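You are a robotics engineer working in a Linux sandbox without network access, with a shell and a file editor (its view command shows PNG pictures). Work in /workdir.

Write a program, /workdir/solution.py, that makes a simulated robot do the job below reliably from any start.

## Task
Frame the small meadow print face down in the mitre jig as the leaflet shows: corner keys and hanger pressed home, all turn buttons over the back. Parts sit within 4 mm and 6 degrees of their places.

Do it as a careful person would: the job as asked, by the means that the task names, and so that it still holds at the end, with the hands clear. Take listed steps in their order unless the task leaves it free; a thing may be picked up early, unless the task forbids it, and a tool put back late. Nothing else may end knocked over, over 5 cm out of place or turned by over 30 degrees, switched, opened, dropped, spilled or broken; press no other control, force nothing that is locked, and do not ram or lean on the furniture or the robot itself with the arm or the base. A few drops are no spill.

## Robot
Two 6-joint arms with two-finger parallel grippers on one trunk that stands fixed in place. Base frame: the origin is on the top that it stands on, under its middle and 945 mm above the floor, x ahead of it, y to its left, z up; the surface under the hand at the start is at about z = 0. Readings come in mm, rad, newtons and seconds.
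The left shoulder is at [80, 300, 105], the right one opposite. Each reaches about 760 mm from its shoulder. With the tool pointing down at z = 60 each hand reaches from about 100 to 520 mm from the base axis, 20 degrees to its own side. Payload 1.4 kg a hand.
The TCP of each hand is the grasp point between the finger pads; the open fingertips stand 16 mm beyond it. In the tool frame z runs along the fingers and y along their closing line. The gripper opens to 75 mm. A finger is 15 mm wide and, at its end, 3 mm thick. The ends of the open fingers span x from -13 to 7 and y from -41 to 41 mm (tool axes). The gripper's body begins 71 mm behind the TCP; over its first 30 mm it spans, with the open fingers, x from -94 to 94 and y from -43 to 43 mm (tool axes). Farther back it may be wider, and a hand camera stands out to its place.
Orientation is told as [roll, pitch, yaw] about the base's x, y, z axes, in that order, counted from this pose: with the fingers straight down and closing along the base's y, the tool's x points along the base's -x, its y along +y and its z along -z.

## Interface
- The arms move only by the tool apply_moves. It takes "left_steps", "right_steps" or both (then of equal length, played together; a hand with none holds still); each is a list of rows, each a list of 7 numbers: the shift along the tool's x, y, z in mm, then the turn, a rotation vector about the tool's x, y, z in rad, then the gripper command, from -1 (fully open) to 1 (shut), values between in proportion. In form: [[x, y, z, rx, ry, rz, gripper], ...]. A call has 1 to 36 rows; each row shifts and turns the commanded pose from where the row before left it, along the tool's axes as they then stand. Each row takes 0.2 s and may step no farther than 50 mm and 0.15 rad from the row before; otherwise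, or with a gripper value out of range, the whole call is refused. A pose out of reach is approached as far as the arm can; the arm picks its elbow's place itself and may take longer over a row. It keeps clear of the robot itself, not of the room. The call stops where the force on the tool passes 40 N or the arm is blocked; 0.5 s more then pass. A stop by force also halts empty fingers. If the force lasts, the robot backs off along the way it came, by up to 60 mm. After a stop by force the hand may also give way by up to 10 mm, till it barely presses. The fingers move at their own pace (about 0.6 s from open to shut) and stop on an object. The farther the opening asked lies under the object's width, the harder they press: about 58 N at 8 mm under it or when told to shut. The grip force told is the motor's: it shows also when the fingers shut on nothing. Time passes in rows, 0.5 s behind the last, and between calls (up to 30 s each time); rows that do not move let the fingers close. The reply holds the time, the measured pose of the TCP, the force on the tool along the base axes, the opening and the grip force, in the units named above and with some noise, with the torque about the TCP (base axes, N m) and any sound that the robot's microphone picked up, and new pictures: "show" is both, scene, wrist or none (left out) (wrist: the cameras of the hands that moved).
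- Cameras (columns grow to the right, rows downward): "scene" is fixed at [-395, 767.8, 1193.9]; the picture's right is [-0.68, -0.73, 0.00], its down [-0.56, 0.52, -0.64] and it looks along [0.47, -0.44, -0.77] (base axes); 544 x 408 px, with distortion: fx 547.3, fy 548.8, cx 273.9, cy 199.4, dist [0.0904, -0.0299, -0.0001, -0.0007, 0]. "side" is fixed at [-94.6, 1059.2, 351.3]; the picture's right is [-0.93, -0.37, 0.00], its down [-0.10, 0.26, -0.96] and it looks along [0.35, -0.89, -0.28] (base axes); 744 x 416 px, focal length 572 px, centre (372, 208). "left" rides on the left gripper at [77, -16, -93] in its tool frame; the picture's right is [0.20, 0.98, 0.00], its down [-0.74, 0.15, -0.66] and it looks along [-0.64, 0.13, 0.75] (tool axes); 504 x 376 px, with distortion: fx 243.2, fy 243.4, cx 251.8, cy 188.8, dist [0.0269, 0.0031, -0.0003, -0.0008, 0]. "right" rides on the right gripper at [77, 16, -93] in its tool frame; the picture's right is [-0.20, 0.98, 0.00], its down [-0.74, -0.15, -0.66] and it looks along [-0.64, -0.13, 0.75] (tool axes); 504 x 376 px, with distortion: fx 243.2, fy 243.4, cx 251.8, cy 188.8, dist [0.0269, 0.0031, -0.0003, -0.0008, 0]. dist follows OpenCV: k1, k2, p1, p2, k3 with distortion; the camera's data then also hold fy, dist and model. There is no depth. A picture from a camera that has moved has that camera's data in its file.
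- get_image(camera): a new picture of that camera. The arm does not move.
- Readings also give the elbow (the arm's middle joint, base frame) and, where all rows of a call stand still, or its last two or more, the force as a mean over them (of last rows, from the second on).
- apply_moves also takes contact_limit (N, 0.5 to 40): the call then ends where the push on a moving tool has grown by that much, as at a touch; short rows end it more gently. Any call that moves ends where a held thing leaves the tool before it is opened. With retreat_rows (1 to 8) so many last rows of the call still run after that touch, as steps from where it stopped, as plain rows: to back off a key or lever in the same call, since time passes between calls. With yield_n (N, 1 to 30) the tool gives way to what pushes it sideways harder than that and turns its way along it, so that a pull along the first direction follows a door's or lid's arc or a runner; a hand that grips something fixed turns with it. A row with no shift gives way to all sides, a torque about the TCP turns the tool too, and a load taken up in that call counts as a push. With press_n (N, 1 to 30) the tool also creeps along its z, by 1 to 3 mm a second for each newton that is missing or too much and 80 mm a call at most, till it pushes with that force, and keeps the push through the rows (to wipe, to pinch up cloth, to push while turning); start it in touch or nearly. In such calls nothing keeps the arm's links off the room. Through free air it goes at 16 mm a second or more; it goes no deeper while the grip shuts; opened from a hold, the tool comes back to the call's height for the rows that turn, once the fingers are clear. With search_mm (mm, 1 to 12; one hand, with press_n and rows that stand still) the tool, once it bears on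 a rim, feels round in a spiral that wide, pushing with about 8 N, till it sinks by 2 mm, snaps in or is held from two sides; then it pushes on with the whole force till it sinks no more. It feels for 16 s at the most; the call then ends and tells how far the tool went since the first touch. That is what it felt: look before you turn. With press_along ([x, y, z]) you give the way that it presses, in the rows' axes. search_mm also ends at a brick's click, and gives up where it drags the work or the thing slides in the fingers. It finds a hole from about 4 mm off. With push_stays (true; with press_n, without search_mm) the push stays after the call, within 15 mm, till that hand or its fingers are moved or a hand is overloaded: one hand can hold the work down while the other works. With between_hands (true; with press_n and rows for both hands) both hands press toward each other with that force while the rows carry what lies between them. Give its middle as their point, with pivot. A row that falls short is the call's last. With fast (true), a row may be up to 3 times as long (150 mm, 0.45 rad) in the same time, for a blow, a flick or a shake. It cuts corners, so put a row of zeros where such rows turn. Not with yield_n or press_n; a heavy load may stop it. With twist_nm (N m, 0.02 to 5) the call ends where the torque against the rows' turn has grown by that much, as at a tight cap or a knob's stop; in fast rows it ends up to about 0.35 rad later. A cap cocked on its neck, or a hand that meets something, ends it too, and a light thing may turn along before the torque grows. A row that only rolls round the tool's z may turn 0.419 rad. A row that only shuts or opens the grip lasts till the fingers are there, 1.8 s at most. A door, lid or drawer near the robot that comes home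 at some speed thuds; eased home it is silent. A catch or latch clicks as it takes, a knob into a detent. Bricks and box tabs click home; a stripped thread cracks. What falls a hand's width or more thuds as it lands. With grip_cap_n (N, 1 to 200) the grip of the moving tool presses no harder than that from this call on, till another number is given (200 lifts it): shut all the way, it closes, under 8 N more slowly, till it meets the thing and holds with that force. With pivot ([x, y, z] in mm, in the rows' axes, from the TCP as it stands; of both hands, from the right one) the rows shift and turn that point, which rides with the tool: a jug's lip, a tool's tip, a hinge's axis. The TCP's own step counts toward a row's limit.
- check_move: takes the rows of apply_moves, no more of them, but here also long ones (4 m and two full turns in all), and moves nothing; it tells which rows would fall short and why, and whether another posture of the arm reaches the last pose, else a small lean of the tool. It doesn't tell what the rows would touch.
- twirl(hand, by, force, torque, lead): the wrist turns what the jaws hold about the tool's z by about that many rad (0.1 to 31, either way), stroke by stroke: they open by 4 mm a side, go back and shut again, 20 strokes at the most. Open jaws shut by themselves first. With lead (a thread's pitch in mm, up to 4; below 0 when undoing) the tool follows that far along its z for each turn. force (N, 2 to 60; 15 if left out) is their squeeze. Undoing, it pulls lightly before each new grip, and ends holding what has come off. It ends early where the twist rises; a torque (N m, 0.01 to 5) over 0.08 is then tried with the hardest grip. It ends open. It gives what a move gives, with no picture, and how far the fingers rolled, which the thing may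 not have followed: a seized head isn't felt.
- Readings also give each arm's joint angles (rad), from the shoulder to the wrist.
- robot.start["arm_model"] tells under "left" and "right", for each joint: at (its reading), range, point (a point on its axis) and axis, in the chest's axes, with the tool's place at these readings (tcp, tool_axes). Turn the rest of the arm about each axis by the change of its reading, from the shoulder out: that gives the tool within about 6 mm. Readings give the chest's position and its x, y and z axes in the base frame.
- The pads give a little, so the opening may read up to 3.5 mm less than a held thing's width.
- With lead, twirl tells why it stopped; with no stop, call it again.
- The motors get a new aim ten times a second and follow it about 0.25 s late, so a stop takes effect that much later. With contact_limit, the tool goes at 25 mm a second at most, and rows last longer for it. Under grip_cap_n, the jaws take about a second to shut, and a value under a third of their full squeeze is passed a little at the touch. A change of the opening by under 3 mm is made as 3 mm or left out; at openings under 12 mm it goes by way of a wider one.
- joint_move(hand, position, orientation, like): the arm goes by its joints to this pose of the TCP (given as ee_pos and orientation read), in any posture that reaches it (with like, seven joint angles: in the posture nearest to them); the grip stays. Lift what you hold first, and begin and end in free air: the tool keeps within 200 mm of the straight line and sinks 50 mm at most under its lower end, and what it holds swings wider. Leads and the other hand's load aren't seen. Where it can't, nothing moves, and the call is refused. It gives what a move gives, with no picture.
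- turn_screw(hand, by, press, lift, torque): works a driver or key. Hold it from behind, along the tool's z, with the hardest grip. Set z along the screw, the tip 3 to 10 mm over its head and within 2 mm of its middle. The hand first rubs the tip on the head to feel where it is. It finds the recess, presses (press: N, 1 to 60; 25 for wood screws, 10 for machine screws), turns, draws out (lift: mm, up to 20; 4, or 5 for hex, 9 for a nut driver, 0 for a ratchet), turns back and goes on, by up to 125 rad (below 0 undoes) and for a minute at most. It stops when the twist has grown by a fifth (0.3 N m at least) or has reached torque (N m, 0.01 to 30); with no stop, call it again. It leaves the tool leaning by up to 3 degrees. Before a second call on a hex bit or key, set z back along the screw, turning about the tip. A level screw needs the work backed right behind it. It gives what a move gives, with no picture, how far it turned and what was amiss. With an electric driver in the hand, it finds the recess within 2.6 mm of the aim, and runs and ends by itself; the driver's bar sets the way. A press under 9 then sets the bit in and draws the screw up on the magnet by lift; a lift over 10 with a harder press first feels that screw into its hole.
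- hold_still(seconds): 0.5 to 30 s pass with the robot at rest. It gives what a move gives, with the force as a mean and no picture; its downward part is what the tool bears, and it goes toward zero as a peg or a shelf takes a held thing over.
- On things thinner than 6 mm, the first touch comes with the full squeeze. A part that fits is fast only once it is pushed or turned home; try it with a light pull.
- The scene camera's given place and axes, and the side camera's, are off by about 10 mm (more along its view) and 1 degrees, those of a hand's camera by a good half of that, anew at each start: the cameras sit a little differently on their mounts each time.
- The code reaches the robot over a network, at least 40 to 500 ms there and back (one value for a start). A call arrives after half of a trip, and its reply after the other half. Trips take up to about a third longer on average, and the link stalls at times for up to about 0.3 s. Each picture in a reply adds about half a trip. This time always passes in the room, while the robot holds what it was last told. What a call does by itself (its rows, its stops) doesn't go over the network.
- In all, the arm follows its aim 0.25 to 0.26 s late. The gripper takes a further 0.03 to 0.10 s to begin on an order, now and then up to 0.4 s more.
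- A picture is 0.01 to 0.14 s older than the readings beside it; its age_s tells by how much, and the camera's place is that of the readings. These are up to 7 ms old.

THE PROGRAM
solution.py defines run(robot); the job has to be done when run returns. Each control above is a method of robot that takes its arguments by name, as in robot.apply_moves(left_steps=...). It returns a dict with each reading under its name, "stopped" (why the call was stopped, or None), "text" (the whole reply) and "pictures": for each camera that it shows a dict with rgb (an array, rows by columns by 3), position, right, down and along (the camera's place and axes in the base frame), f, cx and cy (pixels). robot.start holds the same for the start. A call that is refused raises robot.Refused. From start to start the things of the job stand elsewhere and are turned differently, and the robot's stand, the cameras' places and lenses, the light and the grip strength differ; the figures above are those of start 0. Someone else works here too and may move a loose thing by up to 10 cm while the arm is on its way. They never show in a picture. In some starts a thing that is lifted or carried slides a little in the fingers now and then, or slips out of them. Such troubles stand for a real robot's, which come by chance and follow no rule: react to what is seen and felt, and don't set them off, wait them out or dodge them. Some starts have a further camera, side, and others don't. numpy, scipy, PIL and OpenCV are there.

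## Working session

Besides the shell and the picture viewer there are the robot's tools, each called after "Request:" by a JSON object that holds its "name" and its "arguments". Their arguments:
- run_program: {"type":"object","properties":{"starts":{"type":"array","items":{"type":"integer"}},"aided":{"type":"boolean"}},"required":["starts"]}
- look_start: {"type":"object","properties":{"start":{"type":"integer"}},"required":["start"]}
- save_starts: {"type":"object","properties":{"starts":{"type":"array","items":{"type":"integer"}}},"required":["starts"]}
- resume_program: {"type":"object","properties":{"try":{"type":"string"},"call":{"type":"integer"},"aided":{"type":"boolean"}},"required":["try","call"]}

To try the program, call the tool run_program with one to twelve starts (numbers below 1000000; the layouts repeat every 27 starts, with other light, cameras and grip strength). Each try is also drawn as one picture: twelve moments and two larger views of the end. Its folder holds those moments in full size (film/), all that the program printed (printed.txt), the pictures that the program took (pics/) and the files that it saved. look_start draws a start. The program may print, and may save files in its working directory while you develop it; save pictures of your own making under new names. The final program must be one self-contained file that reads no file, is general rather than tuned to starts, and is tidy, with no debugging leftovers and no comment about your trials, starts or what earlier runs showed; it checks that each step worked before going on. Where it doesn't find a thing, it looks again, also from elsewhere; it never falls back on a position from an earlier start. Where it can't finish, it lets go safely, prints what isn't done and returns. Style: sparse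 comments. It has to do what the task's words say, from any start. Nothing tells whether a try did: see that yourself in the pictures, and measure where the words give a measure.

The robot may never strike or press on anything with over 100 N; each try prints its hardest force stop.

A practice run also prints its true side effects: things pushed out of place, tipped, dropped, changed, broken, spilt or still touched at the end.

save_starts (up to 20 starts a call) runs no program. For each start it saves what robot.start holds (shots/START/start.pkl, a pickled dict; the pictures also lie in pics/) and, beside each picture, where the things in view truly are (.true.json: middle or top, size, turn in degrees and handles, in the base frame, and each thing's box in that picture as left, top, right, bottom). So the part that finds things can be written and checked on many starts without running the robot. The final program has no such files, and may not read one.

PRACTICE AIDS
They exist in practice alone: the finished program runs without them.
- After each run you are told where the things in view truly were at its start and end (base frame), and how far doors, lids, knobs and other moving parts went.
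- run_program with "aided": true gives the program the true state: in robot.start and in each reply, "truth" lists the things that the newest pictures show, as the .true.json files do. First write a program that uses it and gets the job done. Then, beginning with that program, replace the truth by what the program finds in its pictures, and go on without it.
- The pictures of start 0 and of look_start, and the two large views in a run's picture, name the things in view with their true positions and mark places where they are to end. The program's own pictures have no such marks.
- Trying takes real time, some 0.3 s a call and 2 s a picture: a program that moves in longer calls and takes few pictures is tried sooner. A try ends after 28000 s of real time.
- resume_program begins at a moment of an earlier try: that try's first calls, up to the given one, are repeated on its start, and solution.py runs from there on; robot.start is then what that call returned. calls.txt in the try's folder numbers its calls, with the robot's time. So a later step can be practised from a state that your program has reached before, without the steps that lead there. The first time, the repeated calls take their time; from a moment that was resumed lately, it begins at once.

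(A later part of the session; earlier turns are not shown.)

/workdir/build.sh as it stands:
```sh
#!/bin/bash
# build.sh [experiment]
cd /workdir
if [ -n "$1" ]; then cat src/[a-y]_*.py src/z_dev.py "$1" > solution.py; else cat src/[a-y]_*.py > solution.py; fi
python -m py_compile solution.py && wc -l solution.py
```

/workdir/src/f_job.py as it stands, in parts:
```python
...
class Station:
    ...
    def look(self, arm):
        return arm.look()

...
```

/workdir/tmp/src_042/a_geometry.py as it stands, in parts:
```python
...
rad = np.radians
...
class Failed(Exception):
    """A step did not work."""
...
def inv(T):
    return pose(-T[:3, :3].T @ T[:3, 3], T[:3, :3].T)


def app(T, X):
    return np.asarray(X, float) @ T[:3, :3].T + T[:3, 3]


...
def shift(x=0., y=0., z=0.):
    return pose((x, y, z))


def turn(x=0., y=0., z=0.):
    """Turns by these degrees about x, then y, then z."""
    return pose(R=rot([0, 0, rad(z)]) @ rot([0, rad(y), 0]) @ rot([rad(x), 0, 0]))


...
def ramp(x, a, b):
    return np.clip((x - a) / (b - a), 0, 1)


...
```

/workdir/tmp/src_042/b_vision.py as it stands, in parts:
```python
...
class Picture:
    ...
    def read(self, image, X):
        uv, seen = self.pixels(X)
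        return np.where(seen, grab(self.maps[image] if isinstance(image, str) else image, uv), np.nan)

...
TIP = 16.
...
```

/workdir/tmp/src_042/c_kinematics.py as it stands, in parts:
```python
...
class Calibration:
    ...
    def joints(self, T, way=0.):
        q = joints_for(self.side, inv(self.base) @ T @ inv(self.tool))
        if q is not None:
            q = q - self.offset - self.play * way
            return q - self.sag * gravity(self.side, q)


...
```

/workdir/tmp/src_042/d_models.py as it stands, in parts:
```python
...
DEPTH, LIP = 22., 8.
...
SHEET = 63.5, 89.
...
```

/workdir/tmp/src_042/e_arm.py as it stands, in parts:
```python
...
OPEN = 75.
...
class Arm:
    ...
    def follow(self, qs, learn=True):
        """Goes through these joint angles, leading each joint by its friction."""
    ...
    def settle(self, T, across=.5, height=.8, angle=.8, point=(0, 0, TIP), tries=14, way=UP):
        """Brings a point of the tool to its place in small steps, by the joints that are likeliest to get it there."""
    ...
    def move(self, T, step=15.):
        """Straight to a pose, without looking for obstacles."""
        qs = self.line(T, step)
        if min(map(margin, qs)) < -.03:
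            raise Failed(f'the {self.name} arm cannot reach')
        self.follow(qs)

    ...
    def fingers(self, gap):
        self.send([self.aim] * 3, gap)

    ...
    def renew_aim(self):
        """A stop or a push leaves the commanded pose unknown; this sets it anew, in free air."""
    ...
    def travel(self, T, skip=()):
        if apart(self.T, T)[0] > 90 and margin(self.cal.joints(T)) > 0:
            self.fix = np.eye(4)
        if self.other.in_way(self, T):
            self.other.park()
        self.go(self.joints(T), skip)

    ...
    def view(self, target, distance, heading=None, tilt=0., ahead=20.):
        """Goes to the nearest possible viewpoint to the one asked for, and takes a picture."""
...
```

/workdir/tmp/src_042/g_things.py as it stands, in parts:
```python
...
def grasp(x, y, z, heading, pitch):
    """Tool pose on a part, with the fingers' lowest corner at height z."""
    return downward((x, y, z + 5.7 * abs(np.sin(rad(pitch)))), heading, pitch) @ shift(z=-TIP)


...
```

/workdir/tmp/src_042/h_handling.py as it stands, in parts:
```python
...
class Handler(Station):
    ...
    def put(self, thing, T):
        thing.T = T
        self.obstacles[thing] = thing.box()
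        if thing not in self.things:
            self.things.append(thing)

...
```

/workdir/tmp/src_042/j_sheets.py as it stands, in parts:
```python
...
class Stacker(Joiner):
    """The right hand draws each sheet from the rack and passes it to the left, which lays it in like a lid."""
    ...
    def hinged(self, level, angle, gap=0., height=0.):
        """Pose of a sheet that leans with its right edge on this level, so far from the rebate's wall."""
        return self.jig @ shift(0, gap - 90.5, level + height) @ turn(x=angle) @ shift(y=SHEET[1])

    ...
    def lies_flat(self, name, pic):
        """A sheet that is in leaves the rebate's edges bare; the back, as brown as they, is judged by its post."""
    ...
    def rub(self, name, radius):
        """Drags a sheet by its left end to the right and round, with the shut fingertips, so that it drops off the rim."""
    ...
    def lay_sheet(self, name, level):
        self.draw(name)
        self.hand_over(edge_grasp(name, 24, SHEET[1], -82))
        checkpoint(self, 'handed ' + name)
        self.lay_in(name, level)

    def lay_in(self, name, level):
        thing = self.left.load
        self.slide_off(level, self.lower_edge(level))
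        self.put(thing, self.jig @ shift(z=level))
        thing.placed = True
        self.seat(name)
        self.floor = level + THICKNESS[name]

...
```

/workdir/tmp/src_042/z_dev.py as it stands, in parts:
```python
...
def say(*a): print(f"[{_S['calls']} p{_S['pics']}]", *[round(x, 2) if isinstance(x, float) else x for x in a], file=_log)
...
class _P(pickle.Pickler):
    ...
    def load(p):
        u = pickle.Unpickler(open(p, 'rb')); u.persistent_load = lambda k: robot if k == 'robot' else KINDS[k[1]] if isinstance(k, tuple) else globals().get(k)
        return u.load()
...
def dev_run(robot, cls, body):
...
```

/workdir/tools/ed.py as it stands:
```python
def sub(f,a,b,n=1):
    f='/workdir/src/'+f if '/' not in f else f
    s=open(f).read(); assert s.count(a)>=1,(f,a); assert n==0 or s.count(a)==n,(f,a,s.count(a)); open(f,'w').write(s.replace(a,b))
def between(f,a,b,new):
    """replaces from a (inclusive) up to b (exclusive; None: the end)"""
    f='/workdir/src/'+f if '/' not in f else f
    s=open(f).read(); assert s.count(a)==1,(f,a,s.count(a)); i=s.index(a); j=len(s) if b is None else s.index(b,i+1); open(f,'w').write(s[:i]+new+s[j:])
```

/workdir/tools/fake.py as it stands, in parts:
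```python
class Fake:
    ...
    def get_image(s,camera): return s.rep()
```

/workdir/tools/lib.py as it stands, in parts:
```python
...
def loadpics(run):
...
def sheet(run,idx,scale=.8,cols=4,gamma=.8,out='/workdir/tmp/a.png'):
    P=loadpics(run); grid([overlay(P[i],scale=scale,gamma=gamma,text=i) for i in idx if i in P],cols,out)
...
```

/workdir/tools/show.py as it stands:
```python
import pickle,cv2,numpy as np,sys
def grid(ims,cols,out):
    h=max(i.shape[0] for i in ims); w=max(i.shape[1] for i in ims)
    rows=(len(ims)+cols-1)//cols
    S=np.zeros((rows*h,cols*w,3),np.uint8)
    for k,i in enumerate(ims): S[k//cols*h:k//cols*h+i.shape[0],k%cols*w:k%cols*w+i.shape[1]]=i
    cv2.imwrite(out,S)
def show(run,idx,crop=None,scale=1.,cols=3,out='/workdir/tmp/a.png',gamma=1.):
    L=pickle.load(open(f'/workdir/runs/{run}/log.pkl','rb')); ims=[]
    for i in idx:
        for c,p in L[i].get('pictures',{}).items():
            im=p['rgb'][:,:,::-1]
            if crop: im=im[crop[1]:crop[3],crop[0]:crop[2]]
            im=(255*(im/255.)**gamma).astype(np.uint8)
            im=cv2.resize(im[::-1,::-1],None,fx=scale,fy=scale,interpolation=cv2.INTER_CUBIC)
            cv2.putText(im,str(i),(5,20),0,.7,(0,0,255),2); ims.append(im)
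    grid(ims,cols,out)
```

View /workdir/tmp/a.png

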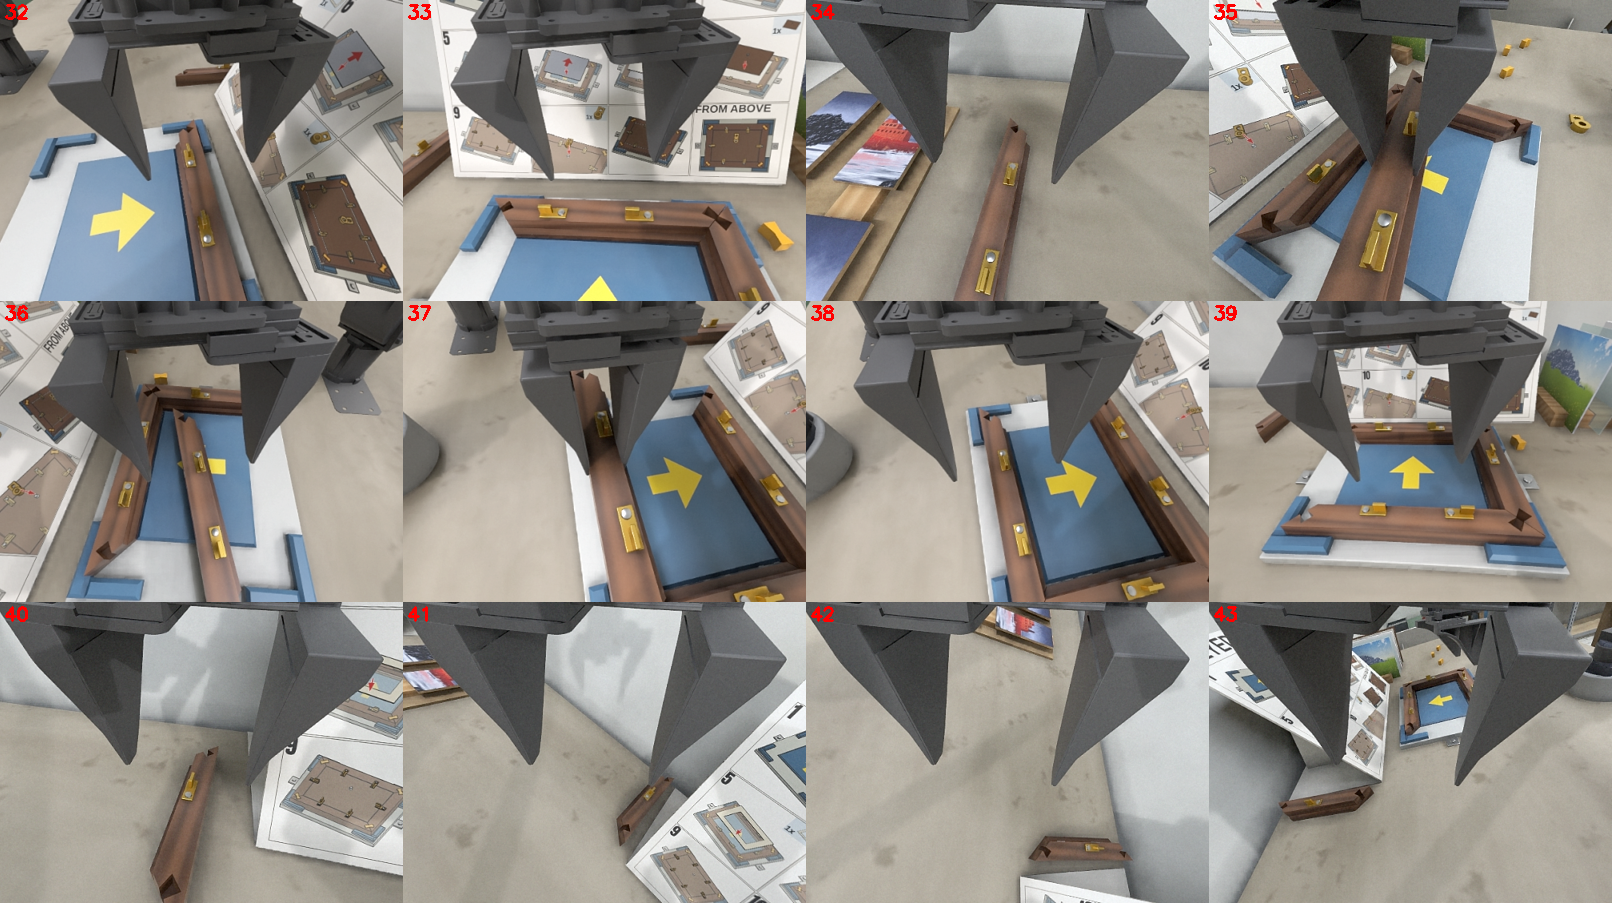

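```bash
cd /workdir && grep -n -A40 "handed print" runs/042_start53/log.txt | cut -c1-190 | head -70; rm -f tmp/a.png; python - <<'E'
exec(open('tools/lib.py').read())
P=loadpics('042_start53'); print(list(P)[-1])
sheet('042_start53',list(P)[-12:])
E
```

```text
264:[723 p95] CHECKPOINT handed print t 1168.1
265-[730 p96] anchor 0.88 134 [ 0.52 -0.33  0.12 -0.01  0.02 -0.01]
266-[730 p96] sheet 0.93 124 [ 0.22  0.96  0.13 -0.11  0.05  0.09]
267-[733 p97] anchor 0.87 135 [-0.19 -0.01 -0.12 -0.02  0.03 -0.  ]
268-[733 p97] sheet 0.96 164 [-0.48 -0.25  0.27 -0.   -0.21  0.06]
269-[737 p97] settled [-63.76 -84.38  23.62  63.24 -84.47  23.59]
270-[741 p97] settled [-63.35 -83.78  17.62  63.65 -84.12  17.96]
271-[745 p97] settled [-62.23 -87.74  17.51  64.77 -88.42  17.15]
272-[749 p97] settled [-63.6  -86.09  12.83  63.39 -87.37  12.14]
273-[751 p98] anchor 0.86 132 [-0.04 -0.02 -0.19  0.    0.01  0.02]
274-[751 p98] sheet 0.96 121 [-0.29 -0.94  0.36  0.02  0.06 -0.02]
275-[751 p98] edge [-63.93  63.06] [-87.08 -88.36] [12.89 12.07] [-1.9 -1.3  0.8]
276-[753 p98] ramp 19.34 [ 1.3  -0.21 -0.59  0.92  0.03 -0.32] [25.1  71.12 28.53 25.25 48.43 48.16]
277-[757 p99] anchor 0.84 128 [-0.08  0.02  0.01  0.    0.02 -0.03]
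278-[757 p99] bare 24 20 [0. 0. 0. 0. 0. 0.]
279-[761 p100] anchor 0.0 0 [0. 0. 0. 0. 0. 0.]
280-[764 p100] dragged [-1.53 -3.84 -5.81 -0.64 -0.32 -0.06] [ 3.8 -0.7 17.2]
281-[765 p100] rubbed [-3.53 -7.73 -5.87  0.83 -0.88 -0.01] [ 3.2 -2.2 13.2]
282-[770 p101] anchor 0.87 90 [-0.21  0.03 -0.16 -0.03 -0.03 -0.06]
283-[770 p101] bare 18 19 [0. 0. 0. 0. 0. 0.]
284-[774 p102] anchor 0.69 20 [ 0.47 -1.35  0.03  0.01 -0.   -0.04]
285-[777 p102] dragged [ 1.23 -6.67 -6.03 -0.8   0.14  0.17] [ 0.5  1.9 15.2]
286-[778 p102] rubbed [  0.78 -12.58  -5.83   1.64   0.03   0.07] [ 2.6 -1.1 12.1]
287-[783 p103] anchor 1.0 111 [-0.31 -0.21 -0.08  0.02  0.01  0.01]
288-[783 p103] bare 16 26 [0. 0. 0. 0. 0. 0.]
289-[787 p104] anchor 1.0 29 [ 0.34 -1.37 -0.07 -0.    0.   -0.03]
290-[790 p104] dragged [ 3.47 -5.78 -6.15 -2.59  1.25  0.16] [-1.2  5.  14. ]
291-[791 p104] rubbed [ 5.7  -3.96 -5.89 -1.11  1.25  0.39] [ 4.   1.8 17.8]
292-[796 p105] anchor 0.86 83 [-0.6   0.08 -0.07 -0.    0.01  0.  ]
293-[796 p105] bare 16 25 [0. 0. 0. 0. 0. 0.]
294-[796 p105] leaving
295-[796 p105] Traceback (most recent call last):
296-  File "solution.py", line 2189, in body
297-    getattr(job, name)(); job.done.append(name); checkpoint(job, name)
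298-    ~~~~~~~~~~~~~~~~~~^^
299-  File "solution.py", line 1992, in lay_sheets
300-    self.lay_sheet(name, level)
301-    ~~~~~~~~~~~~~~^^^^^^^^^^^^^
302-  File "solution.py", line 1978, in lay_sheet
303-    self.lay_in(name, level)
304-    ~~~~~~~~~~~^^^^^^^^^^^^^
105
```

View /workdir/tmp/a.png

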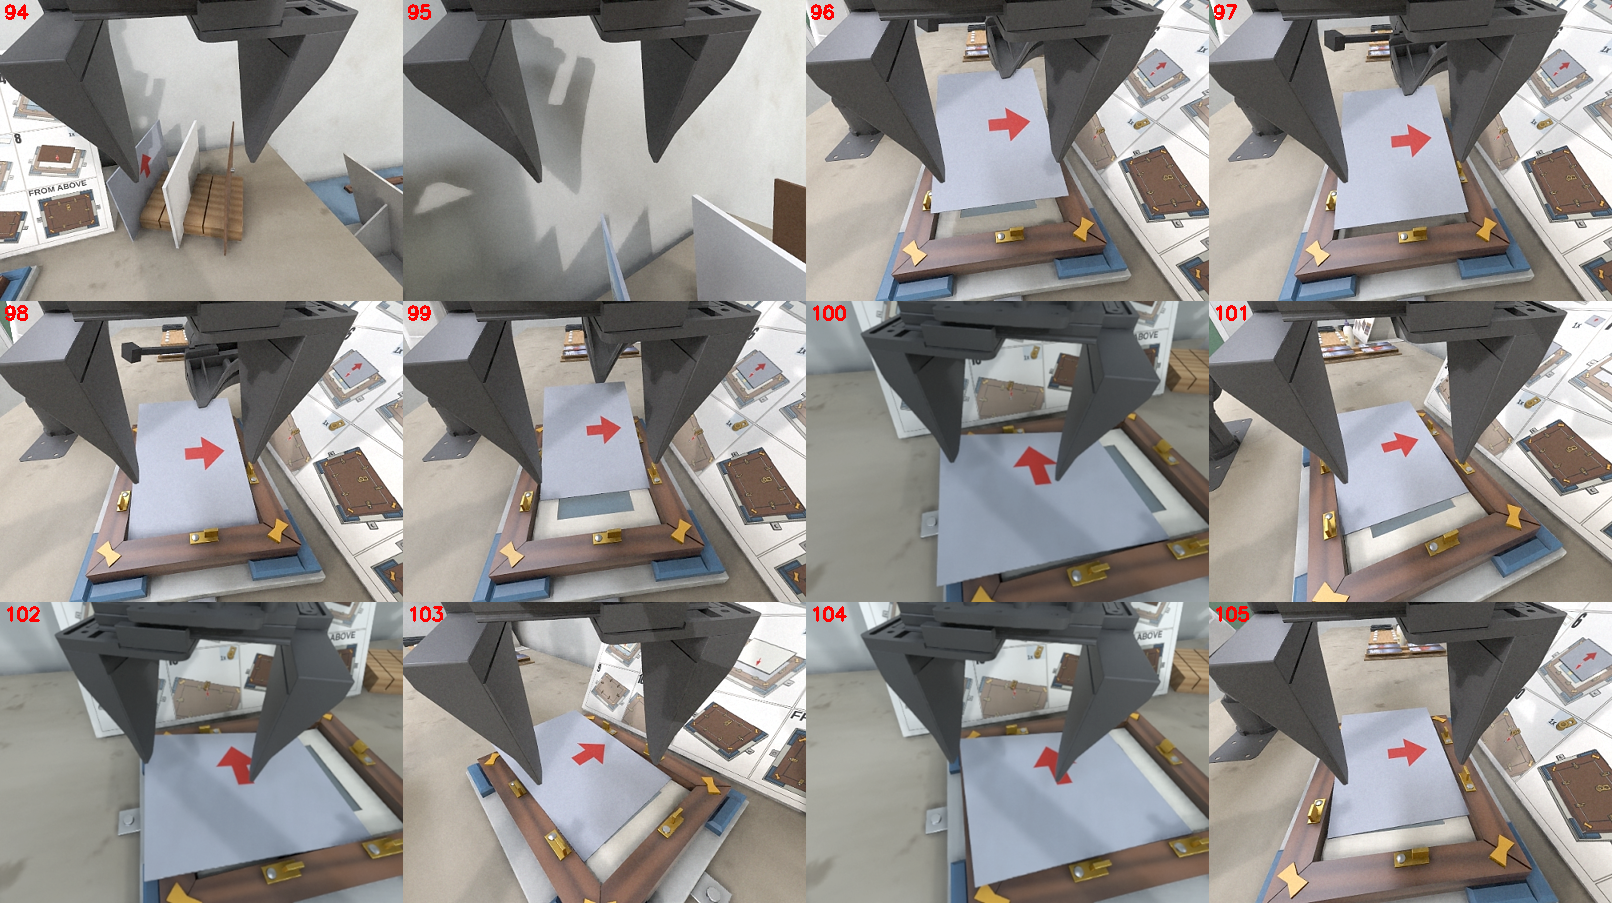

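```bash
cd /workdir && for r in runs/03[3-9]_* runs/04*; do n=$(grep -c "\] ramp" $r/log.txt); d=$(grep -c "\] dragged" $r/log.txt); [ "$n" != 0 ] && echo -n "$(basename $r):$n/$d  "; done; echo; grep -h -B5 "\] dragged" runs/03[3-9]_*/log.txt runs/04*/log.txt | grep -E "edge|ramp|bare|post" | cut -c1-150 | head -40; grep -h "\] ramp" runs/042*/log.txt | awk '{print $4}' | sort -n | tr '\n' ' '; grep -n hold_still runs/042_start53/calls.txt | cut -c1-60
```

```text
034_start1:5/2  034_start29:5/0  034_start37:5/2  034_start41:5/5  034_start43:5/0  034_start6:5/0  034_start8:5/0  037_start41:/  038_start27:5/3  038_start41:5/1  038_start42:5/0  038_start71:5/1  038_start72:5/0  038_start74:5/3  038_start75:5/1  042_start27:5/2  042_start31:5/0  042_start32:5/0  042_start34:5/0  042_start50:5/0  042_start53:3/3  042_start65:5/0  042_start71:5/2  
[638 p89] edge [-62.77  64.23] [-89.56 -89.45] [19.56 19.33] [ 2.4 -0.3 -1.8]
[640 p89] ramp 17.62 [-0.23  0.96  0.43  0.52 -0.16 -0.43] [28.7  73.78 27.03 28.83 51.25 46.84]
[644 p90] post 1.0 32 [-0.67 -2.88  0.    0.    0.    0.  ]
[657 p92] post 0.94 30 [-1.02 -2.7   0.    0.    0.    0.  ]
[724 p95] edge [-63.87  63.07] [-84.84 -88.56] [18.46 17.53] [-1.3 -0.5  0.6]
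[726 p95] ramp 18.48 [ 1.05 -1.51 -1.23  0.35 -0.31 -0.5 ] [29.01 71.98 30.06 29.01 49.24 49.63]
[730 p96] post 0.88 28 [-1.5  -3.16  0.    0.    0.    0.  ]
[743 p98] post 0.94 30 [-2.39 -2.9   0.    0.    0.    0.  ]
[624 p83] edge [-62.47  64.53] [-89.38 -89.53] [10.41 11.34] [-1.4 -0.1  1. ]
[626 p83] ramp 3.9 [ 2.44  0.79 -0.95  0.17  0.73  0.24] [23.24 83.84 27.98 23.13 60.97 47.38]
[630 p84] bare 25 19 [0. 0. 0. 0. 0. 0.]
[643 p86] bare 19 20 [0. 0. 0. 0. 0. 0.]
[656 p88] bare 10 27 [0. 0. 0. 0. 0. 0.]
[765 p99] edge [-63.67  63.32] [-85.96 -87.4 ] [19.48 19.34] [-0.1  0.9 -0.9]
[767 p99] ramp 37.28 [ 1.85 -1.07 -2.4   0.58  0.45 -0.04] [26.22 58.2  31.01 26.34 35.3  50.39]
[771 p100] post 0.84 27 [-0.59 -3.21  0.    0.    0.    0.  ]
[784 p102] post 1.0 32 [-1.43 -3.02  0.    0.    0.    0.  ]
[842 p118] edge [-64.79  62.17] [-85.38 -88.3 ] [14.13 13.21] [-3.2 -2.2  1.6]
[844 p118] ramp 17.19 [ 2.47 -0.56 -0.48  0.3   0.17 -0.48] [25.47 73.41 28.03 25.74 50.33 47.19]
[848 p119] bare 15 34 [0. 0. 0. 0. 0. 0.]
[989 p134] edge [-63.02  63.96] [-85.73 -87.57] [20.14 20.97] [-0.8 -1.2  0.4]
[991 p134] ramp 19.12 [ 1.2  -0.36 -1.49  0.45 -0.28 -0.23] [25.51 72.81 29.48 25.63 49.98 48.94]
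[995 p135] post 0.94 30 [1.13 7.09 0.   0.   0.   0.  ]
[1008 p137] post 1.0 32 [-0.3  3.4  0.   0.   0.   0. ]
[661 p89] edge [-62.23  64.76] [-86.72 -88.26] [12.18 12.75] [0.1 1.4 2.1]
[663 p89] ramp 21.15 [ 0.72 -0.78 -0.24  0.57 -0.42 -0.12] [27.14 70.01 28.04 27.24 47.24 47.58]
[667 p90] bare 16 28 [0. 0. 0. 0. 0. 0.]
[734 p95] edge [-63.98  63.01] [-87.07 -88.67] [12.2  12.34] [0.4 0.3 1.2]
[736 p95] ramp 20.9 [ 0.35  0.09 -0.76  0.27  0.18 -0.14] [24.83 70.91 28.26 24.83 48.04 47.67]
[740 p96] bare 17 29 [0. 0. 0. 0. 0. 0.]
[590 p80] edge [-62.04  64.96] [-85.27 -85.88] [11.13  9.89] [ 2.4 -1.4  0.8]
[592 p80] ramp 20.06 [-1.48  1.95 -1.45  0.5  -0.11 -0.15] [28.43 73.29 27.58 28.61 50.57 47.16]
[596 p81] bare 19 24 [0. 0. 0. 0. 0. 0.]
[608 p83] bare 13 31 [0. 0. 0. 0. 0. 0.]
[619 p85] bare 13 30 [0. 0. 0. 0. 0. 0.]
[662 p94] edge [-62.28  64.72] [-87.   -86.47] [19.64 19.66] [ 0.5  0.3 -0.1]
[664 p94] ramp 20.48 [ 1.53 -0.71 -0.7   0.69  0.51 -0.48] [24.32 70.94 28.93 24.54 48.28 48.59]
[668 p95] post 1.0 32 [1.45 1.53 0.   0.   0.   0.  ]
[819 p105] edge [-63.18  63.81] [-86.03 -86.89] [20.21 19.28] [-1.7 -1.6  0.1]
[821 p105] ramp 20.99 [-0.43 -2.62 -1.05  0.6  -0.69 -0.23] [26.74 68.7  31.51 26.87 45.83 50.92]
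14.14 16.44 16.86 16.9 17.2 17.28 17.34 17.59 17.65 17.68 18.2 18.41 18.47 18.75 18.83 18.9 19.05 19.16 19.34 19.63 19.72 19.82 19.84 19.86 19.88 19.98 20.34 20.36 20.54 20.64 20.66 20.92 20.99 21.3 21.7 21.71 22.1 22.12 70:70 126.9 s hold_still
294:294 518.1 s hold_still
578:578 923.1 s hold_still
606:606 975.5 s hold_still
663:663 1072.0 s hold_still
723:723 1168.1 s hold_stillgrep: runs/037_start41/log.txt: No such file or directory
grep: runs/037_start41/log.txt: No such file or directory
```

```bash
cd /workdir && python - <<'E'
exec(open('tools/ed.py').read())
between('j_sheets.py','    def seat(self, name):','    def lay_sheet(self, name, level):','''    def shove(self):
        """Pushes a sheet off the left rim by its edge, with the shut fingertips, beside the turn button."""
        arm = self.left
        path = [self.jig @ grasp(15, y, DEPTH + z, 0, 0) for y, z in ((152, 3), (110, 2.5), (101, -1.5), (92.3, -1.5))]
        arm.gap = OPEN
        arm.travel(shift(z=45) @ path[0])
        self.look(arm)
        arm.fingers(0)
        arm.move(path[0])
        for T in path:
            arm.move(T, 4)
            arm.settle(T, 1.2, 2 if T is path[-1] else 1.2, 2, tries=3)
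            say('shove', app(inv(self.jig) @ arm.T, (0, 0, TIP)), arm.force)
        arm.move(shift(0, 6, 6) @ path[-1])
        arm.move(shift(0, 6, 45) @ path[-1])

    def seat(self, name):
        pic = self.look(self.right)
        for radius, heading in (0, 80), (10, 60), (14, 95), (0, 80), (20, 60), (14, 95):
            if self.lies_flat(name, pic):
                return
            if radius:
                self.rub(name, radius)
            else:
                self.shove()
            pic = self.right.view(app(self.jig, (0, 0, DEPTH)), 220, heading, 10, 25)
        if not self.lies_flat(name, pic):
            raise Failed(f'the {name} does not lie flat in the frame')

''')
E
cat > dev/x43.py <<'E'
def peek(job, tag):
    job.right.look(); r = job.reply
    r = job.robot.get_image(camera='right')
    for t in r.get('truth', []):
        if 'print' in t['name'] and t['centre'][1] < 400 and t['centre'][0] < 400: say('PEEK', tag, t['name'], app(inv(job.jig), t['centre']), t.get('yaw'), t.get('tilt'), app(inv(job.jig) @ job.left.T, [(0, 15, 16), (0, -15, 16)]).ravel())
def slide_off(self, level, distance):
    arm, gap = self.left, 30.
    G, rest = inv(arm.hold), shift(0, SHEET[1], arm.load.kind.width / 2 - gap / 2)
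    bite = SHEET[1] - app(G, (0, 0, TIP))[1] + 2
    peek(self, 'held')
    arm.fingers(gap)
    peek(self, 'open')
    arm.load = None
    first, poses = (inv(self.jig) @ self.hinged(level, 20) @ rest)[2, 3], []
    for t in np.linspace(0, 1, 16)[1:]:
        z = first + ramp(t, .2, 1) * (DEPTH + 5 + bite * np.sin(rad(50)) - first)
        y = np.sqrt((2 * SHEET[1]) ** 2 - (z - level) ** 2) - 93.5 + (distance + 3) * ramp(t, .2, 0)
        poses.append(self.jig @ shift(0, y, z) @ turn(x=20 + 30 * ramp(t, .2, 1)) @ inv(rest) @ G)
    arm.follow([arm.joints(T) for T in poses])
    peek(self, 'ramp')
    for f in (.25, .5, .75, 1):
        arm.move(shift(y=f * (bite * .65 + 15)) @ poses[-1], 4); peek(self, f)
    arm.move(shift(0, 55, 50) @ poses[-1]); peek(self, 'end')
Stacker.slide_off = slide_off
def body(job):
    job.lay_in('print', 12.)
    print('seated')
def run(robot): dev_run(robot, Framer, body)
E
./build.sh dev/x43.py
```

```text
2230 solution.py
```

Request:
{"name": "resume_program", "arguments": {"try": "042_start53", "call": 723, "aided": true}}

```text
start 53: the program ran to its end; ended at 1226 s after 59 calls; force stops 0; side effects: none; picture: runs/043_start53/film.png
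truly, at the start (base frame, mm): long walnut moulding middle [254.0, 304.0, 11.0], turned -5.0 degrees; short walnut moulding middle [358.0, 503.0, 11.0], turned 2.0 degrees; long walnut moulding middle [366.0, 580.0, 11.0], turned -165.0 degrees; short walnut moulding middle [277.0, 401.0, 11.0], turned -7.0 degrees; acrylic glazing middle [484.0, -213.0, 70.0], turned -21.0 degrees; window mount middle [457.0, -280.0, 70.0], turned -21.0 degrees; small meadow print middle [497.0, -180.0, 70.0], turned -21.0 degrees; foam filler sheet middle [470.0, -248.0, 70.0], turned -21.0 degrees; hardboard back middle [443.0, -317.0, 70.0], turned -21.0 degrees; dovetail key middle [317.0, -222.0, 8.0], turned -32.0 degrees; dovetail key middle [175.0, -306.0, 8.0], turned -10.0 degrees; dovetail key middle [202.0, -249.0, 8.0], turned 7.0 degrees; dovetail key middle [287.0, -313.0, 8.0], turned -91.0 degrees; press-on hanger middle [246.0, -187.0, 5.0], turned 85.0 degrees; second turn button middle [303.0, 301.0, 26.0], turned to 0.0 degrees (shut 0.0, open 110.0); sixth turn button middle [288.0, 402.0, 26.0], turned to 0.0 degrees (shut 0.0, open 110.0)
truly, at the end (base frame, mm): long walnut moulding middle [226.0, 115.0, 23.0], turned -90.0 degrees; short walnut moulding middle [300.0, 215.0, 23.0], turned -180.0 degrees; long walnut moulding middle [374.0, 115.0, 23.0], turned 90.0 degrees; short walnut moulding middle [300.0, 15.0, 23.0], turned 0.0 degrees; window mount middle [299.0, 113.0, 23.0], turned -90.0 degrees; small meadow print middle [299.0, 113.0, 25.0], turned -90.0 degrees; foam filler sheet middle [470.0, -248.0, 70.0], turned -21.0 degrees; hardboard back middle [443.0, -317.0, 70.0], turned -21.0 degrees; dovetail key middle [225.0, 15.0, 28.0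], turned -1.0 degrees; dovetail key middle [225.0, 215.0, 28.0], turned -89.0 degrees; dovetail key middle [375.0, 15.0, 28.0], turned -90.0 degrees; dovetail key middle [374.0, 215.0, 28.0], turned -1.0 degrees; press-on hanger middle [246.0, -187.0, 5.0], turned 85.0 degrees; third turn button middle [289.0, 213.0, 38.0], turned to 0.0 degrees (shut 0.0, open 110.0); sixth turn button middle [310.0, 17.0, 38.0], turned to 0.0 degrees (shut 0.0, open 110.0); fifth turn button middle [372.0, 165.0, 38.0], turned to 0.0 degrees (shut 0.0, open 110.0)
truly, parts that move: second turn button turns from 0 (shut) to 110 (open) degrees: 0 at the start, 0 to 0 on the way, 0 at the end; sixth turn button turns from 0 (shut) to 110 (open) degrees: 0 at the start, 0 to 0 on the way, 0 at the end; first turn button turns from 0 (shut) to 110 (open) degrees: 0 at the start, 0 to 0 on the way, 0 at the end; third turn button turns from 0 (shut) to 110 (open) degrees: 0 at the start, 0 to 0 on the way, 0 at the end; fifth turn button turns from 0 (shut) to 110 (open) degrees: 0 at the start, 0 to 0 on the way, 0 at the end; fourth turn button turns from 0 (shut) to 110 (open) degrees: 0 at the start, 0 to 0 on the way, 0 at the end
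seated
```

```bash
cd /workdir && cut -c1-220 runs/043_start53/log.txt
```

```text
[723 p0] restored /workdir/runs/042_start53/ck_1168.1.pkl
[730 p1] anchor 0.87 133 [ 0.46 -0.34  0.02 -0.01  0.01  0.01]
[730 p1] sheet 0.95 142 [ 0.02  0.68 -0.1  -0.2   0.1   0.16]
[733 p2] anchor 0.87 134 [-0.1  -0.01 -0.02 -0.01  0.    0.06]
[733 p2] sheet 0.97 170 [-0.17 -0.01  0.22  0.02 -0.06  0.04]
[736 p2] settled [-63.67 -84.93  25.07  63.32 -85.15  25.93]
[739 p2] settled [-63.93 -84.12  18.98  63.07 -85.06  18.92]
[743 p2] settled [-61.96 -86.77  16.23  65.03 -88.26  16.38]
[747 p2] settled [-62.76 -86.04  13.19  64.23 -87.29  12.09]
[749 p3] anchor 0.87 133 [-0.2   0.04  0.01 -0.01  0.02 -0.02]
[749 p3] sheet 0.96 122 [-0.48 -0.6   0.29 -0.02 -0.06 -0.17]
[749 p3] edge [-63.64  63.34] [-86.67 -88.2 ] [13.48 12.09] [1.1 0.3 0.5]
[752 p4] PEEK held small meadow print [ 0.67 -4.11 44.  ] -91.0 20 [28.73 67.78 54.64 28.92 57.32 82.76]
[756 p5] PEEK open small meadow print [ 0.66 -2.11 37.  ] -91.0 16 [27.51 67.65 54.97 27.81 57.2  83.1 ]
[760 p6] PEEK ramp small meadow print [-1.34 -3.11 30.  ] -90.0 11 [25.92 69.72 31.04 26.1  46.9  50.51]
[764 p7] PEEK 0.25 small meadow print [-1.34 -3.11 27.  ] -90.0 9 [26.2  74.71 28.98 26.5  51.74 48.28]
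[768 p8] PEEK 0.5 small meadow print [-1.34 -2.11 23.  ] -90.0 7 [25.06 83.09 28.65 25.18 60.02 47.83]
[772 p9] PEEK 0.75 small meadow print [-1.34 -2.11 13.  ] -90.0 0 [26.39 91.52 28.82 26.3  68.44 47.99]
[776 p10] PEEK 1 small meadow print [-1.34 -2.11 13.  ] -90.0 0 [25.92 97.99 27.21 25.87 74.96 46.43]
[780 p11] PEEK end small meadow print [-1.34 -2.11 13.  ] -90.0 0 [ 25.49 126.43  79.67  25.46 103.44  98.95]
[782 p12] anchor 0.87 135 [ 0.4  -0.26  0.07 -0.01  0.02 -0.03]
[782 p12] bare 0 43 [0.27 0.46 0.62 0.65 0.84 0.86]
[782 p12] END real 112.2 cpu 3.21
```

```bash
cd /workdir && sed -n 750,760p runs/042_start53/calls.txt | cut -c1-80; cat > dev/x44.py <<'E'
FROM='042_start53/ck_1168.1.pkl'
def body(job):
    thing = job.left.load; job.left.load = None; job.left.gap = 30; job.right.gap = OPEN
    for a in job.arms: a.renew_aim()
    job.put(thing, job.jig @ shift(z=12)); thing.placed = True
    job.seat('print')
    print('seated')
def run(robot): dev_run(robot, Framer, body)
E
./build.sh dev/x44.py
```

```text
750 1205.9 s apply_moves
751 1206.0 s get_image
752 1207.7 s apply_moves
753 1211.5 s apply_moves
754 1213.6 s apply_moves
755 1215.2 s apply_moves
756 1215.9 s apply_moves
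757 1216.0 s get_image
758 1222.1 s apply_moves
759 1224.7 s apply_moves
760 1225.5 s apply_moves
2210 solution.py
```

Request:
{"name": "resume_program", "arguments": {"try": "042_start53", "call": 757, "aided": true}}

```text
start 53: the program ran to its end; ended at 1276 s after 39 calls; force stops 0; side effects: none; picture: runs/044_start53/film.png
truly, at the start (base frame, mm): long walnut moulding middle [254.0, 304.0, 11.0], turned -5.0 degrees; short walnut moulding middle [358.0, 503.0, 11.0], turned 2.0 degrees; long walnut moulding middle [366.0, 580.0, 11.0], turned -165.0 degrees; short walnut moulding middle [277.0, 401.0, 11.0], turned -7.0 degrees; acrylic glazing middle [484.0, -213.0, 70.0], turned -21.0 degrees; window mount middle [457.0, -280.0, 70.0], turned -21.0 degrees; small meadow print middle [497.0, -180.0, 70.0], turned -21.0 degrees; foam filler sheet middle [470.0, -248.0, 70.0], turned -21.0 degrees; hardboard back middle [443.0, -317.0, 70.0], turned -21.0 degrees; dovetail key middle [317.0, -222.0, 8.0], turned -32.0 degrees; dovetail key middle [175.0, -306.0, 8.0], turned -10.0 degrees; dovetail key middle [202.0, -249.0, 8.0], turned 7.0 degrees; dovetail key middle [287.0, -313.0, 8.0], turned -91.0 degrees; press-on hanger middle [246.0, -187.0, 5.0], turned 85.0 degrees; second turn button middle [303.0, 301.0, 26.0], turned to 0.0 degrees (shut 0.0, open 110.0); sixth turn button middle [288.0, 402.0, 26.0], turned to 0.0 degrees (shut 0.0, open 110.0)
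truly, at the end (base frame, mm): long walnut moulding middle [226.0, 115.0, 23.0], turned -90.0 degrees; short walnut moulding middle [300.0, 215.0, 23.0], turned -180.0 degrees; long walnut moulding middle [374.0, 115.0, 23.0], turned 90.0 degrees; short walnut moulding middle [300.0, 15.0, 23.0], turned 0.0 degrees; acrylic glazing middle [299.0, 113.0, 21.0], turned -90.0 degrees; window mount middle [299.0, 113.0, 23.0], turned -90.0 degrees; small meadow print middle [299.0, 117.0, 25.0], turned -90.0 degrees; foam filler sheet middle [470.0, -248.0, 70.0], turned -21.0 degrees; hardboard back middle [443.0, -317.0, 70.0], turned -21.0 degrees; dovetail key middle [225.0, 15.0, 28.0], turned -1.0 degrees; dovetail key middle [225.0, 215.0, 28.0], turned -89.0 degrees; dovetail key middle [375.0, 15.0, 28.0], turned -90.0 degrees; dovetail key middle [374.0, 215.0, 28.0], turned -1.0 degrees; press-on hanger middle [246.0, -187.0, 5.0], turned 85.0 degrees; second turn button middle [228.0, 65.0, 38.0], turned to 0.0 degrees (shut 0.0, open 110.0); sixth turn button middle [310.0, 17.0, 38.0], turned to 0.0 degrees (shut 0.0, open 110.0)
truly, parts that move: second turn button turns from 0 (shut) to 110 (open) degrees: 0 at the start, 0 to 0 on the way, 0 at the end; sixth turn button turns from 0 (shut) to 110 (open) degrees: 0 at the start, 0 to 0 on the way, 0 at the end; fourth turn button turns from 0 (shut) to 110 (open) degrees: 0 at the start, 0 to 0 on the way, 0 at the end; first turn button turns from 0 (shut) to 110 (open) degrees: 0 at the start, 0 to 0 on the way, 0 at the end; fifth turn button turns from 0 (shut) to 110 (open) degrees: 0 at the start, 0 to 0 on the way, 0 at the end; third turn button turns from 0 (shut) to 110 (open) degrees: 0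 at the start, 0 to 0 on the way, 0 at the end
seated
```

```bash
cd /workdir && cut -c1-220 runs/044_start53/log.txt
```

```text
[5 p1] anchor 0.87 131 [ 0.38 -0.03  0.02 -0.    0.02 -0.04]
[5 p1] bare 23 21 [0. 0. 0. 0. 0. 0.]
[8 p2] anchor 0.12 12 [ 1.02 -0.03  0.5   0.04 -0.03 -0.07]
[11 p2] shove [ 14.57 151.67  24.34] [ 3.7 -0.6 -0.3]
[15 p2] shove [ 14.94 111.13  24.55] [-1.7  0.9 -0.7]
[18 p2] shove [ 15.59 100.06  20.65] [-3.3  2.5  0.6]
[20 p2] shove [15.05 91.93 20.31] [-2.6  2.  -0.3]
[26 p3] anchor 0.98 88 [-0.2  -0.45 -0.04 -0.04 -0.05 -0.01]
[26 p3] bare 14 23 [0. 0. 0. 0. 0. 0.]
[30 p4] anchor 1.0 28 [ 0.29 -1.37 -0.02  0.   -0.   -0.04]
[33 p4] dragged [ -3.62 -10.01   8.58   0.07   0.17   0.05] [-2.3  2.  -0.2]
[34 p4] rubbed [-3.86 -5.49 11.11  0.01 -0.02  0.12] [ 6.  -3.4  0.2]
[39 p5] anchor 1.0 119 [-0.54 -0.11  0.08  0.   -0.01  0.05]
[39 p5] bare 0 41 [0.41 0.45 0.62 0.71 0.86 1.  ]
[39 p5] END real 78.1 cpu 1.42
```

```bash
cd /workdir && rm -f tmp/a.png; python - <<'E'
exec(open('tools/lib.py').read())
sheet('044_start53',[1,3,4,5],scale=1.5,cols=2)
E
```

```text
(no output)
```

View /workdir/tmp/a.png

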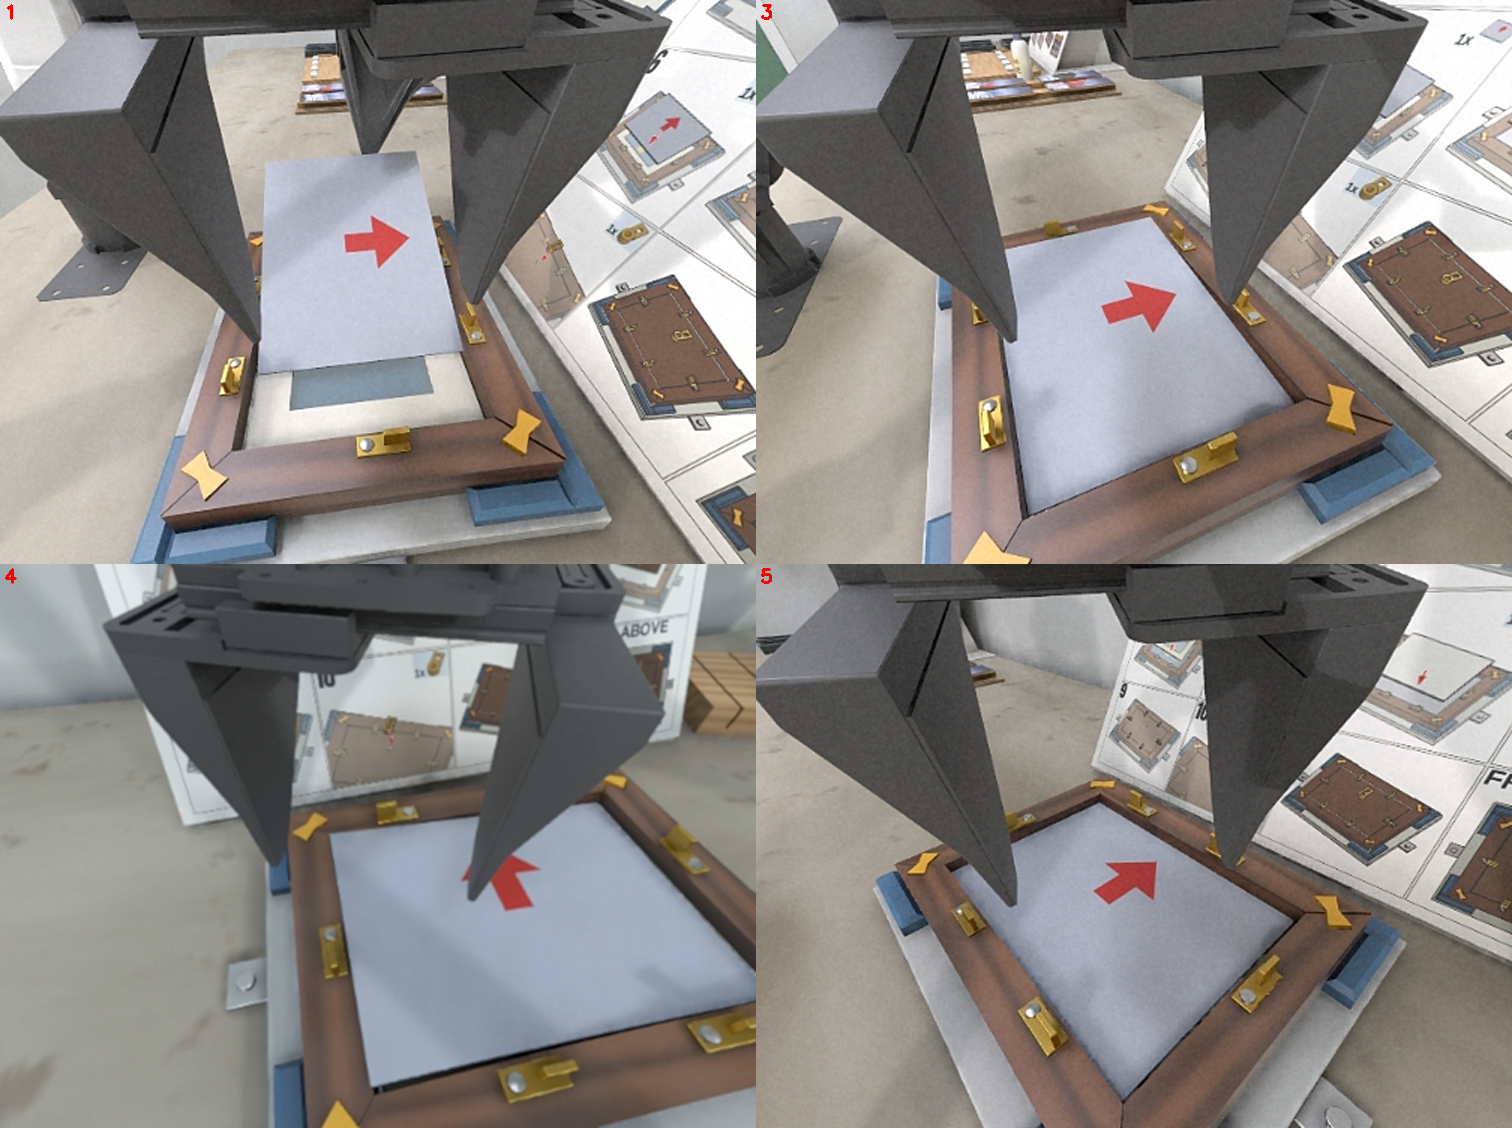

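```bash
cd /workdir && python - <<'E'
exec(open('tools/ed.py').read())
sub('j_sheets.py',"(101, -1.5), (92.3, -1.5))]","(101, -1.5), (91.3, -1.5))]")
sub('j_sheets.py',"""        arm.travel(shift(z=45) @ path[0])
        self.look(arm)
        arm.fingers(0)
        arm.move(path[0])
""","""        arm.travel(shift(z=50) @ path[-1])
        self.look(arm)
        arm.fingers(0)
        arm.move(shift(z=40) @ path[0])
        arm.move(path[0])
""")
E
grep -l -E "left the tool|slipped" runs/*/log.txt; grep -h -B4 -A6 -E "left the tool" runs/*/log.txt | cut -c1-230 | head -60; ls runs | grep -c start; grep -c "TROUBLE" runs/0[34]*/log.txt | grep -v ":0"
```

```text
runs/024_start2/log.txt
runs/038_start27/log.txt
runs/038_start78/log.txt
runs/042_start27/log.txt
[951 p116] refit 1.0 101 [-0.49  0.2   0.3  -0.09  0.16 -0.05]
[954 p117] anchor 0.84 26 [-0.13  0.26  0.1   0.01 -0.01  0.02]
[954 p117] refit 1.0 106 [-0.72  0.44  1.18 -0.   -0.45 -0.22]
[958 p117] grip 16.7 [ 0.49 -0.34  0.18 -0.23  0.14  0.13]
[959 p117] ODD apply_moves {} {'stopped': 'stopped in row 5 (right hand): the held thing left the tool; the commanded pose is now the measured one', 'stopped in row 5 (right hand)': 'the held thing left the tool; the commanded pos
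[959 p117] leaving
[959 p117] Traceback (most recent call last):
  File "solution.py", line 1939, in body
    getattr(job, name)(); job.done.append(name); checkpoint(job, name)
    ~~~~~~~~~~~~~~~~~~^^
  File "solution.py", line 1846, in mount_hanger
--
  File "solution.py", line 718, in follow
    reply = self.send(aims + aims[-1:], **options)
  File "solution.py", line 700, in send
    raise Short(f"the {self.name} arm was stopped: {reply['stopped'] or 'out of reach'}")
<run_path>.Short: the right arm was stopped: stopped in row 5 (right hand): the held thing left the tool; the commanded pose is now the measured one

[964 p117] Traceback (most recent call last):
  File "solution.py", line 1928, in dev_run
    try: body(job)
         ~~~~^^^^^
  File "solution.py", line 1939, in body
--
  File "solution.py", line 718, in follow
    reply = self.send(aims + aims[-1:], **options)
  File "solution.py", line 700, in send
    raise Short(f"the {self.name} arm was stopped: {reply['stopped'] or 'out of reach'}")
<run_path>.Short: the right arm was stopped: stopped in row 5 (right hand): the held thing left the tool; the commanded pose is now the measured one

[964 p117] END real 1878.3 cpu 74.02
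--
[239 p43] refit 0.88 375 [-0.45 -0.34  0.06  0.12  0.39 -0.04]
[239 p43] plan long [254.62 590.7    0.  ] 2.0 left 0 [225.97 114.51  12.  ] -89.84 True
[242 p44] refit 0.86 219 [ 1.27 -0.29 -0.64  0.24 -0.11  0.17]
[247 p44] grip 23.2 [ 0.06 -0.48 -0.92 -0.32 -0.22  0.17]
[249 p44] ODD apply_moves {} {'stopped': 'stopped in row 6 (left hand): the held thing left the tool; the commanded pose is now the measured one', 'stopped in row 6 (left hand)': 'the held thing left the tool; the commanded pose i
[249 p44] TROUBLE something slipped out of the left hand
[256 p46] plan long [254.23 476.19   0.  ] 3.16 left 4 [225.97 114.51  12.  ] -89.84 True
[259 p47] refit 0.94 245 [ 0.72  0.2  -0.64  0.11 -0.01 -0.16]
[264 p47] grip 23.2 [ 0.07 -0.33  0.29 -0.08 -0.21  0.01]
[268 p48] anchor 1.0 394 [ 1.23  0.08  0.86  0.03 -0.06 -0.08]
[268 p48] hold 0.82 154 [-0.71  0.02  0.34  0.09 -0.02  0.05]
--
[74 p21] rack 0.94 394 [ 384.56 -484.46    0.02] -16.81
[86 p25] plan short [341.96 254.41   0.  ] 11.25 left 0 [299.74 -46.56  17.1 ] 44.87 False
[89 p26] refit 0.84 157 [ 1.03  0.85 -0.23  0.07  0.17  0.02]
[92 p26] grip 23.1 [ 0.55 -0.31 -0.33 -0.01  0.02  0.03]
[93 p26] ODD apply_moves {} {'stopped': 'stopped in row 6 (left hand): the held thing left the tool; the commanded pose is now the measured one', 'stopped in row 6 (left hand)': 'the held thing left the tool; the commanded pose is
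[93 p26] TROUBLE something slipped out of the left hand
[112 p32] anchor 0.97 314 [ 0.45  0.31 -0.53  0.04 -0.02 -0.07]
[133 p38] anchor 1.0 416 [-0.36  0.41 -0.25  0.01 -0.01 -0.  ]
[138 p39] anchor 0.99 398 [ 0.01  0.58 -0.34  0.03  0.03  0.02]
[148 p42] anchor 0.91 164 [ 0.99  0.26 -0.2   0.02  0.    0.07]
[148 p42] plan short [437.36 442.15   0.  ] 12.47 left 1 [299.66 -84.56  17.1 ] -60.13 False
--
[126 p28] plan long [353.53 374.77   0.  ] 4.28 left 4 [374.18 115.14  12.  ] 90.2 True
[129 p29] anchor 1.0 99 [-0.11 -0.68 -0.04  0.    0.01 -0.04]
[129 p29] refit 0.98 261 [-0.52 -1.21 -0.28 -0.03 -0.18 -0.13]
[134 p29] grip 23.2 [-0.58  0.19  0.62  0.03  0.35 -0.27]
106
runs/034_start27/log.txt:2
runs/034_start29/log.txt:1
runs/034_start42/log.txt:3
runs/034_start43/log.txt:1
runs/034_start6/log.txt:1
runs/035_start42/log.txt:1
runs/038_start27/log.txt:27
runs/038_start65/log.txt:7
runs/038_start71/log.txt:1
runs/038_start72/log.txt:1
runs/038_start74/log.txt:1
runs/038_start75/log.txt:1
runs/038_start78/log.txt:5
runs/042_start27/log.txt:2
runs/042_start31/log.txt:1
runs/042_start32/log.txt:1
runs/042_start34/log.txt:2
runs/042_start53/log.txt:3
runs/042_start65/log.txt:2
runs/042_start75/log.txt:4
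```

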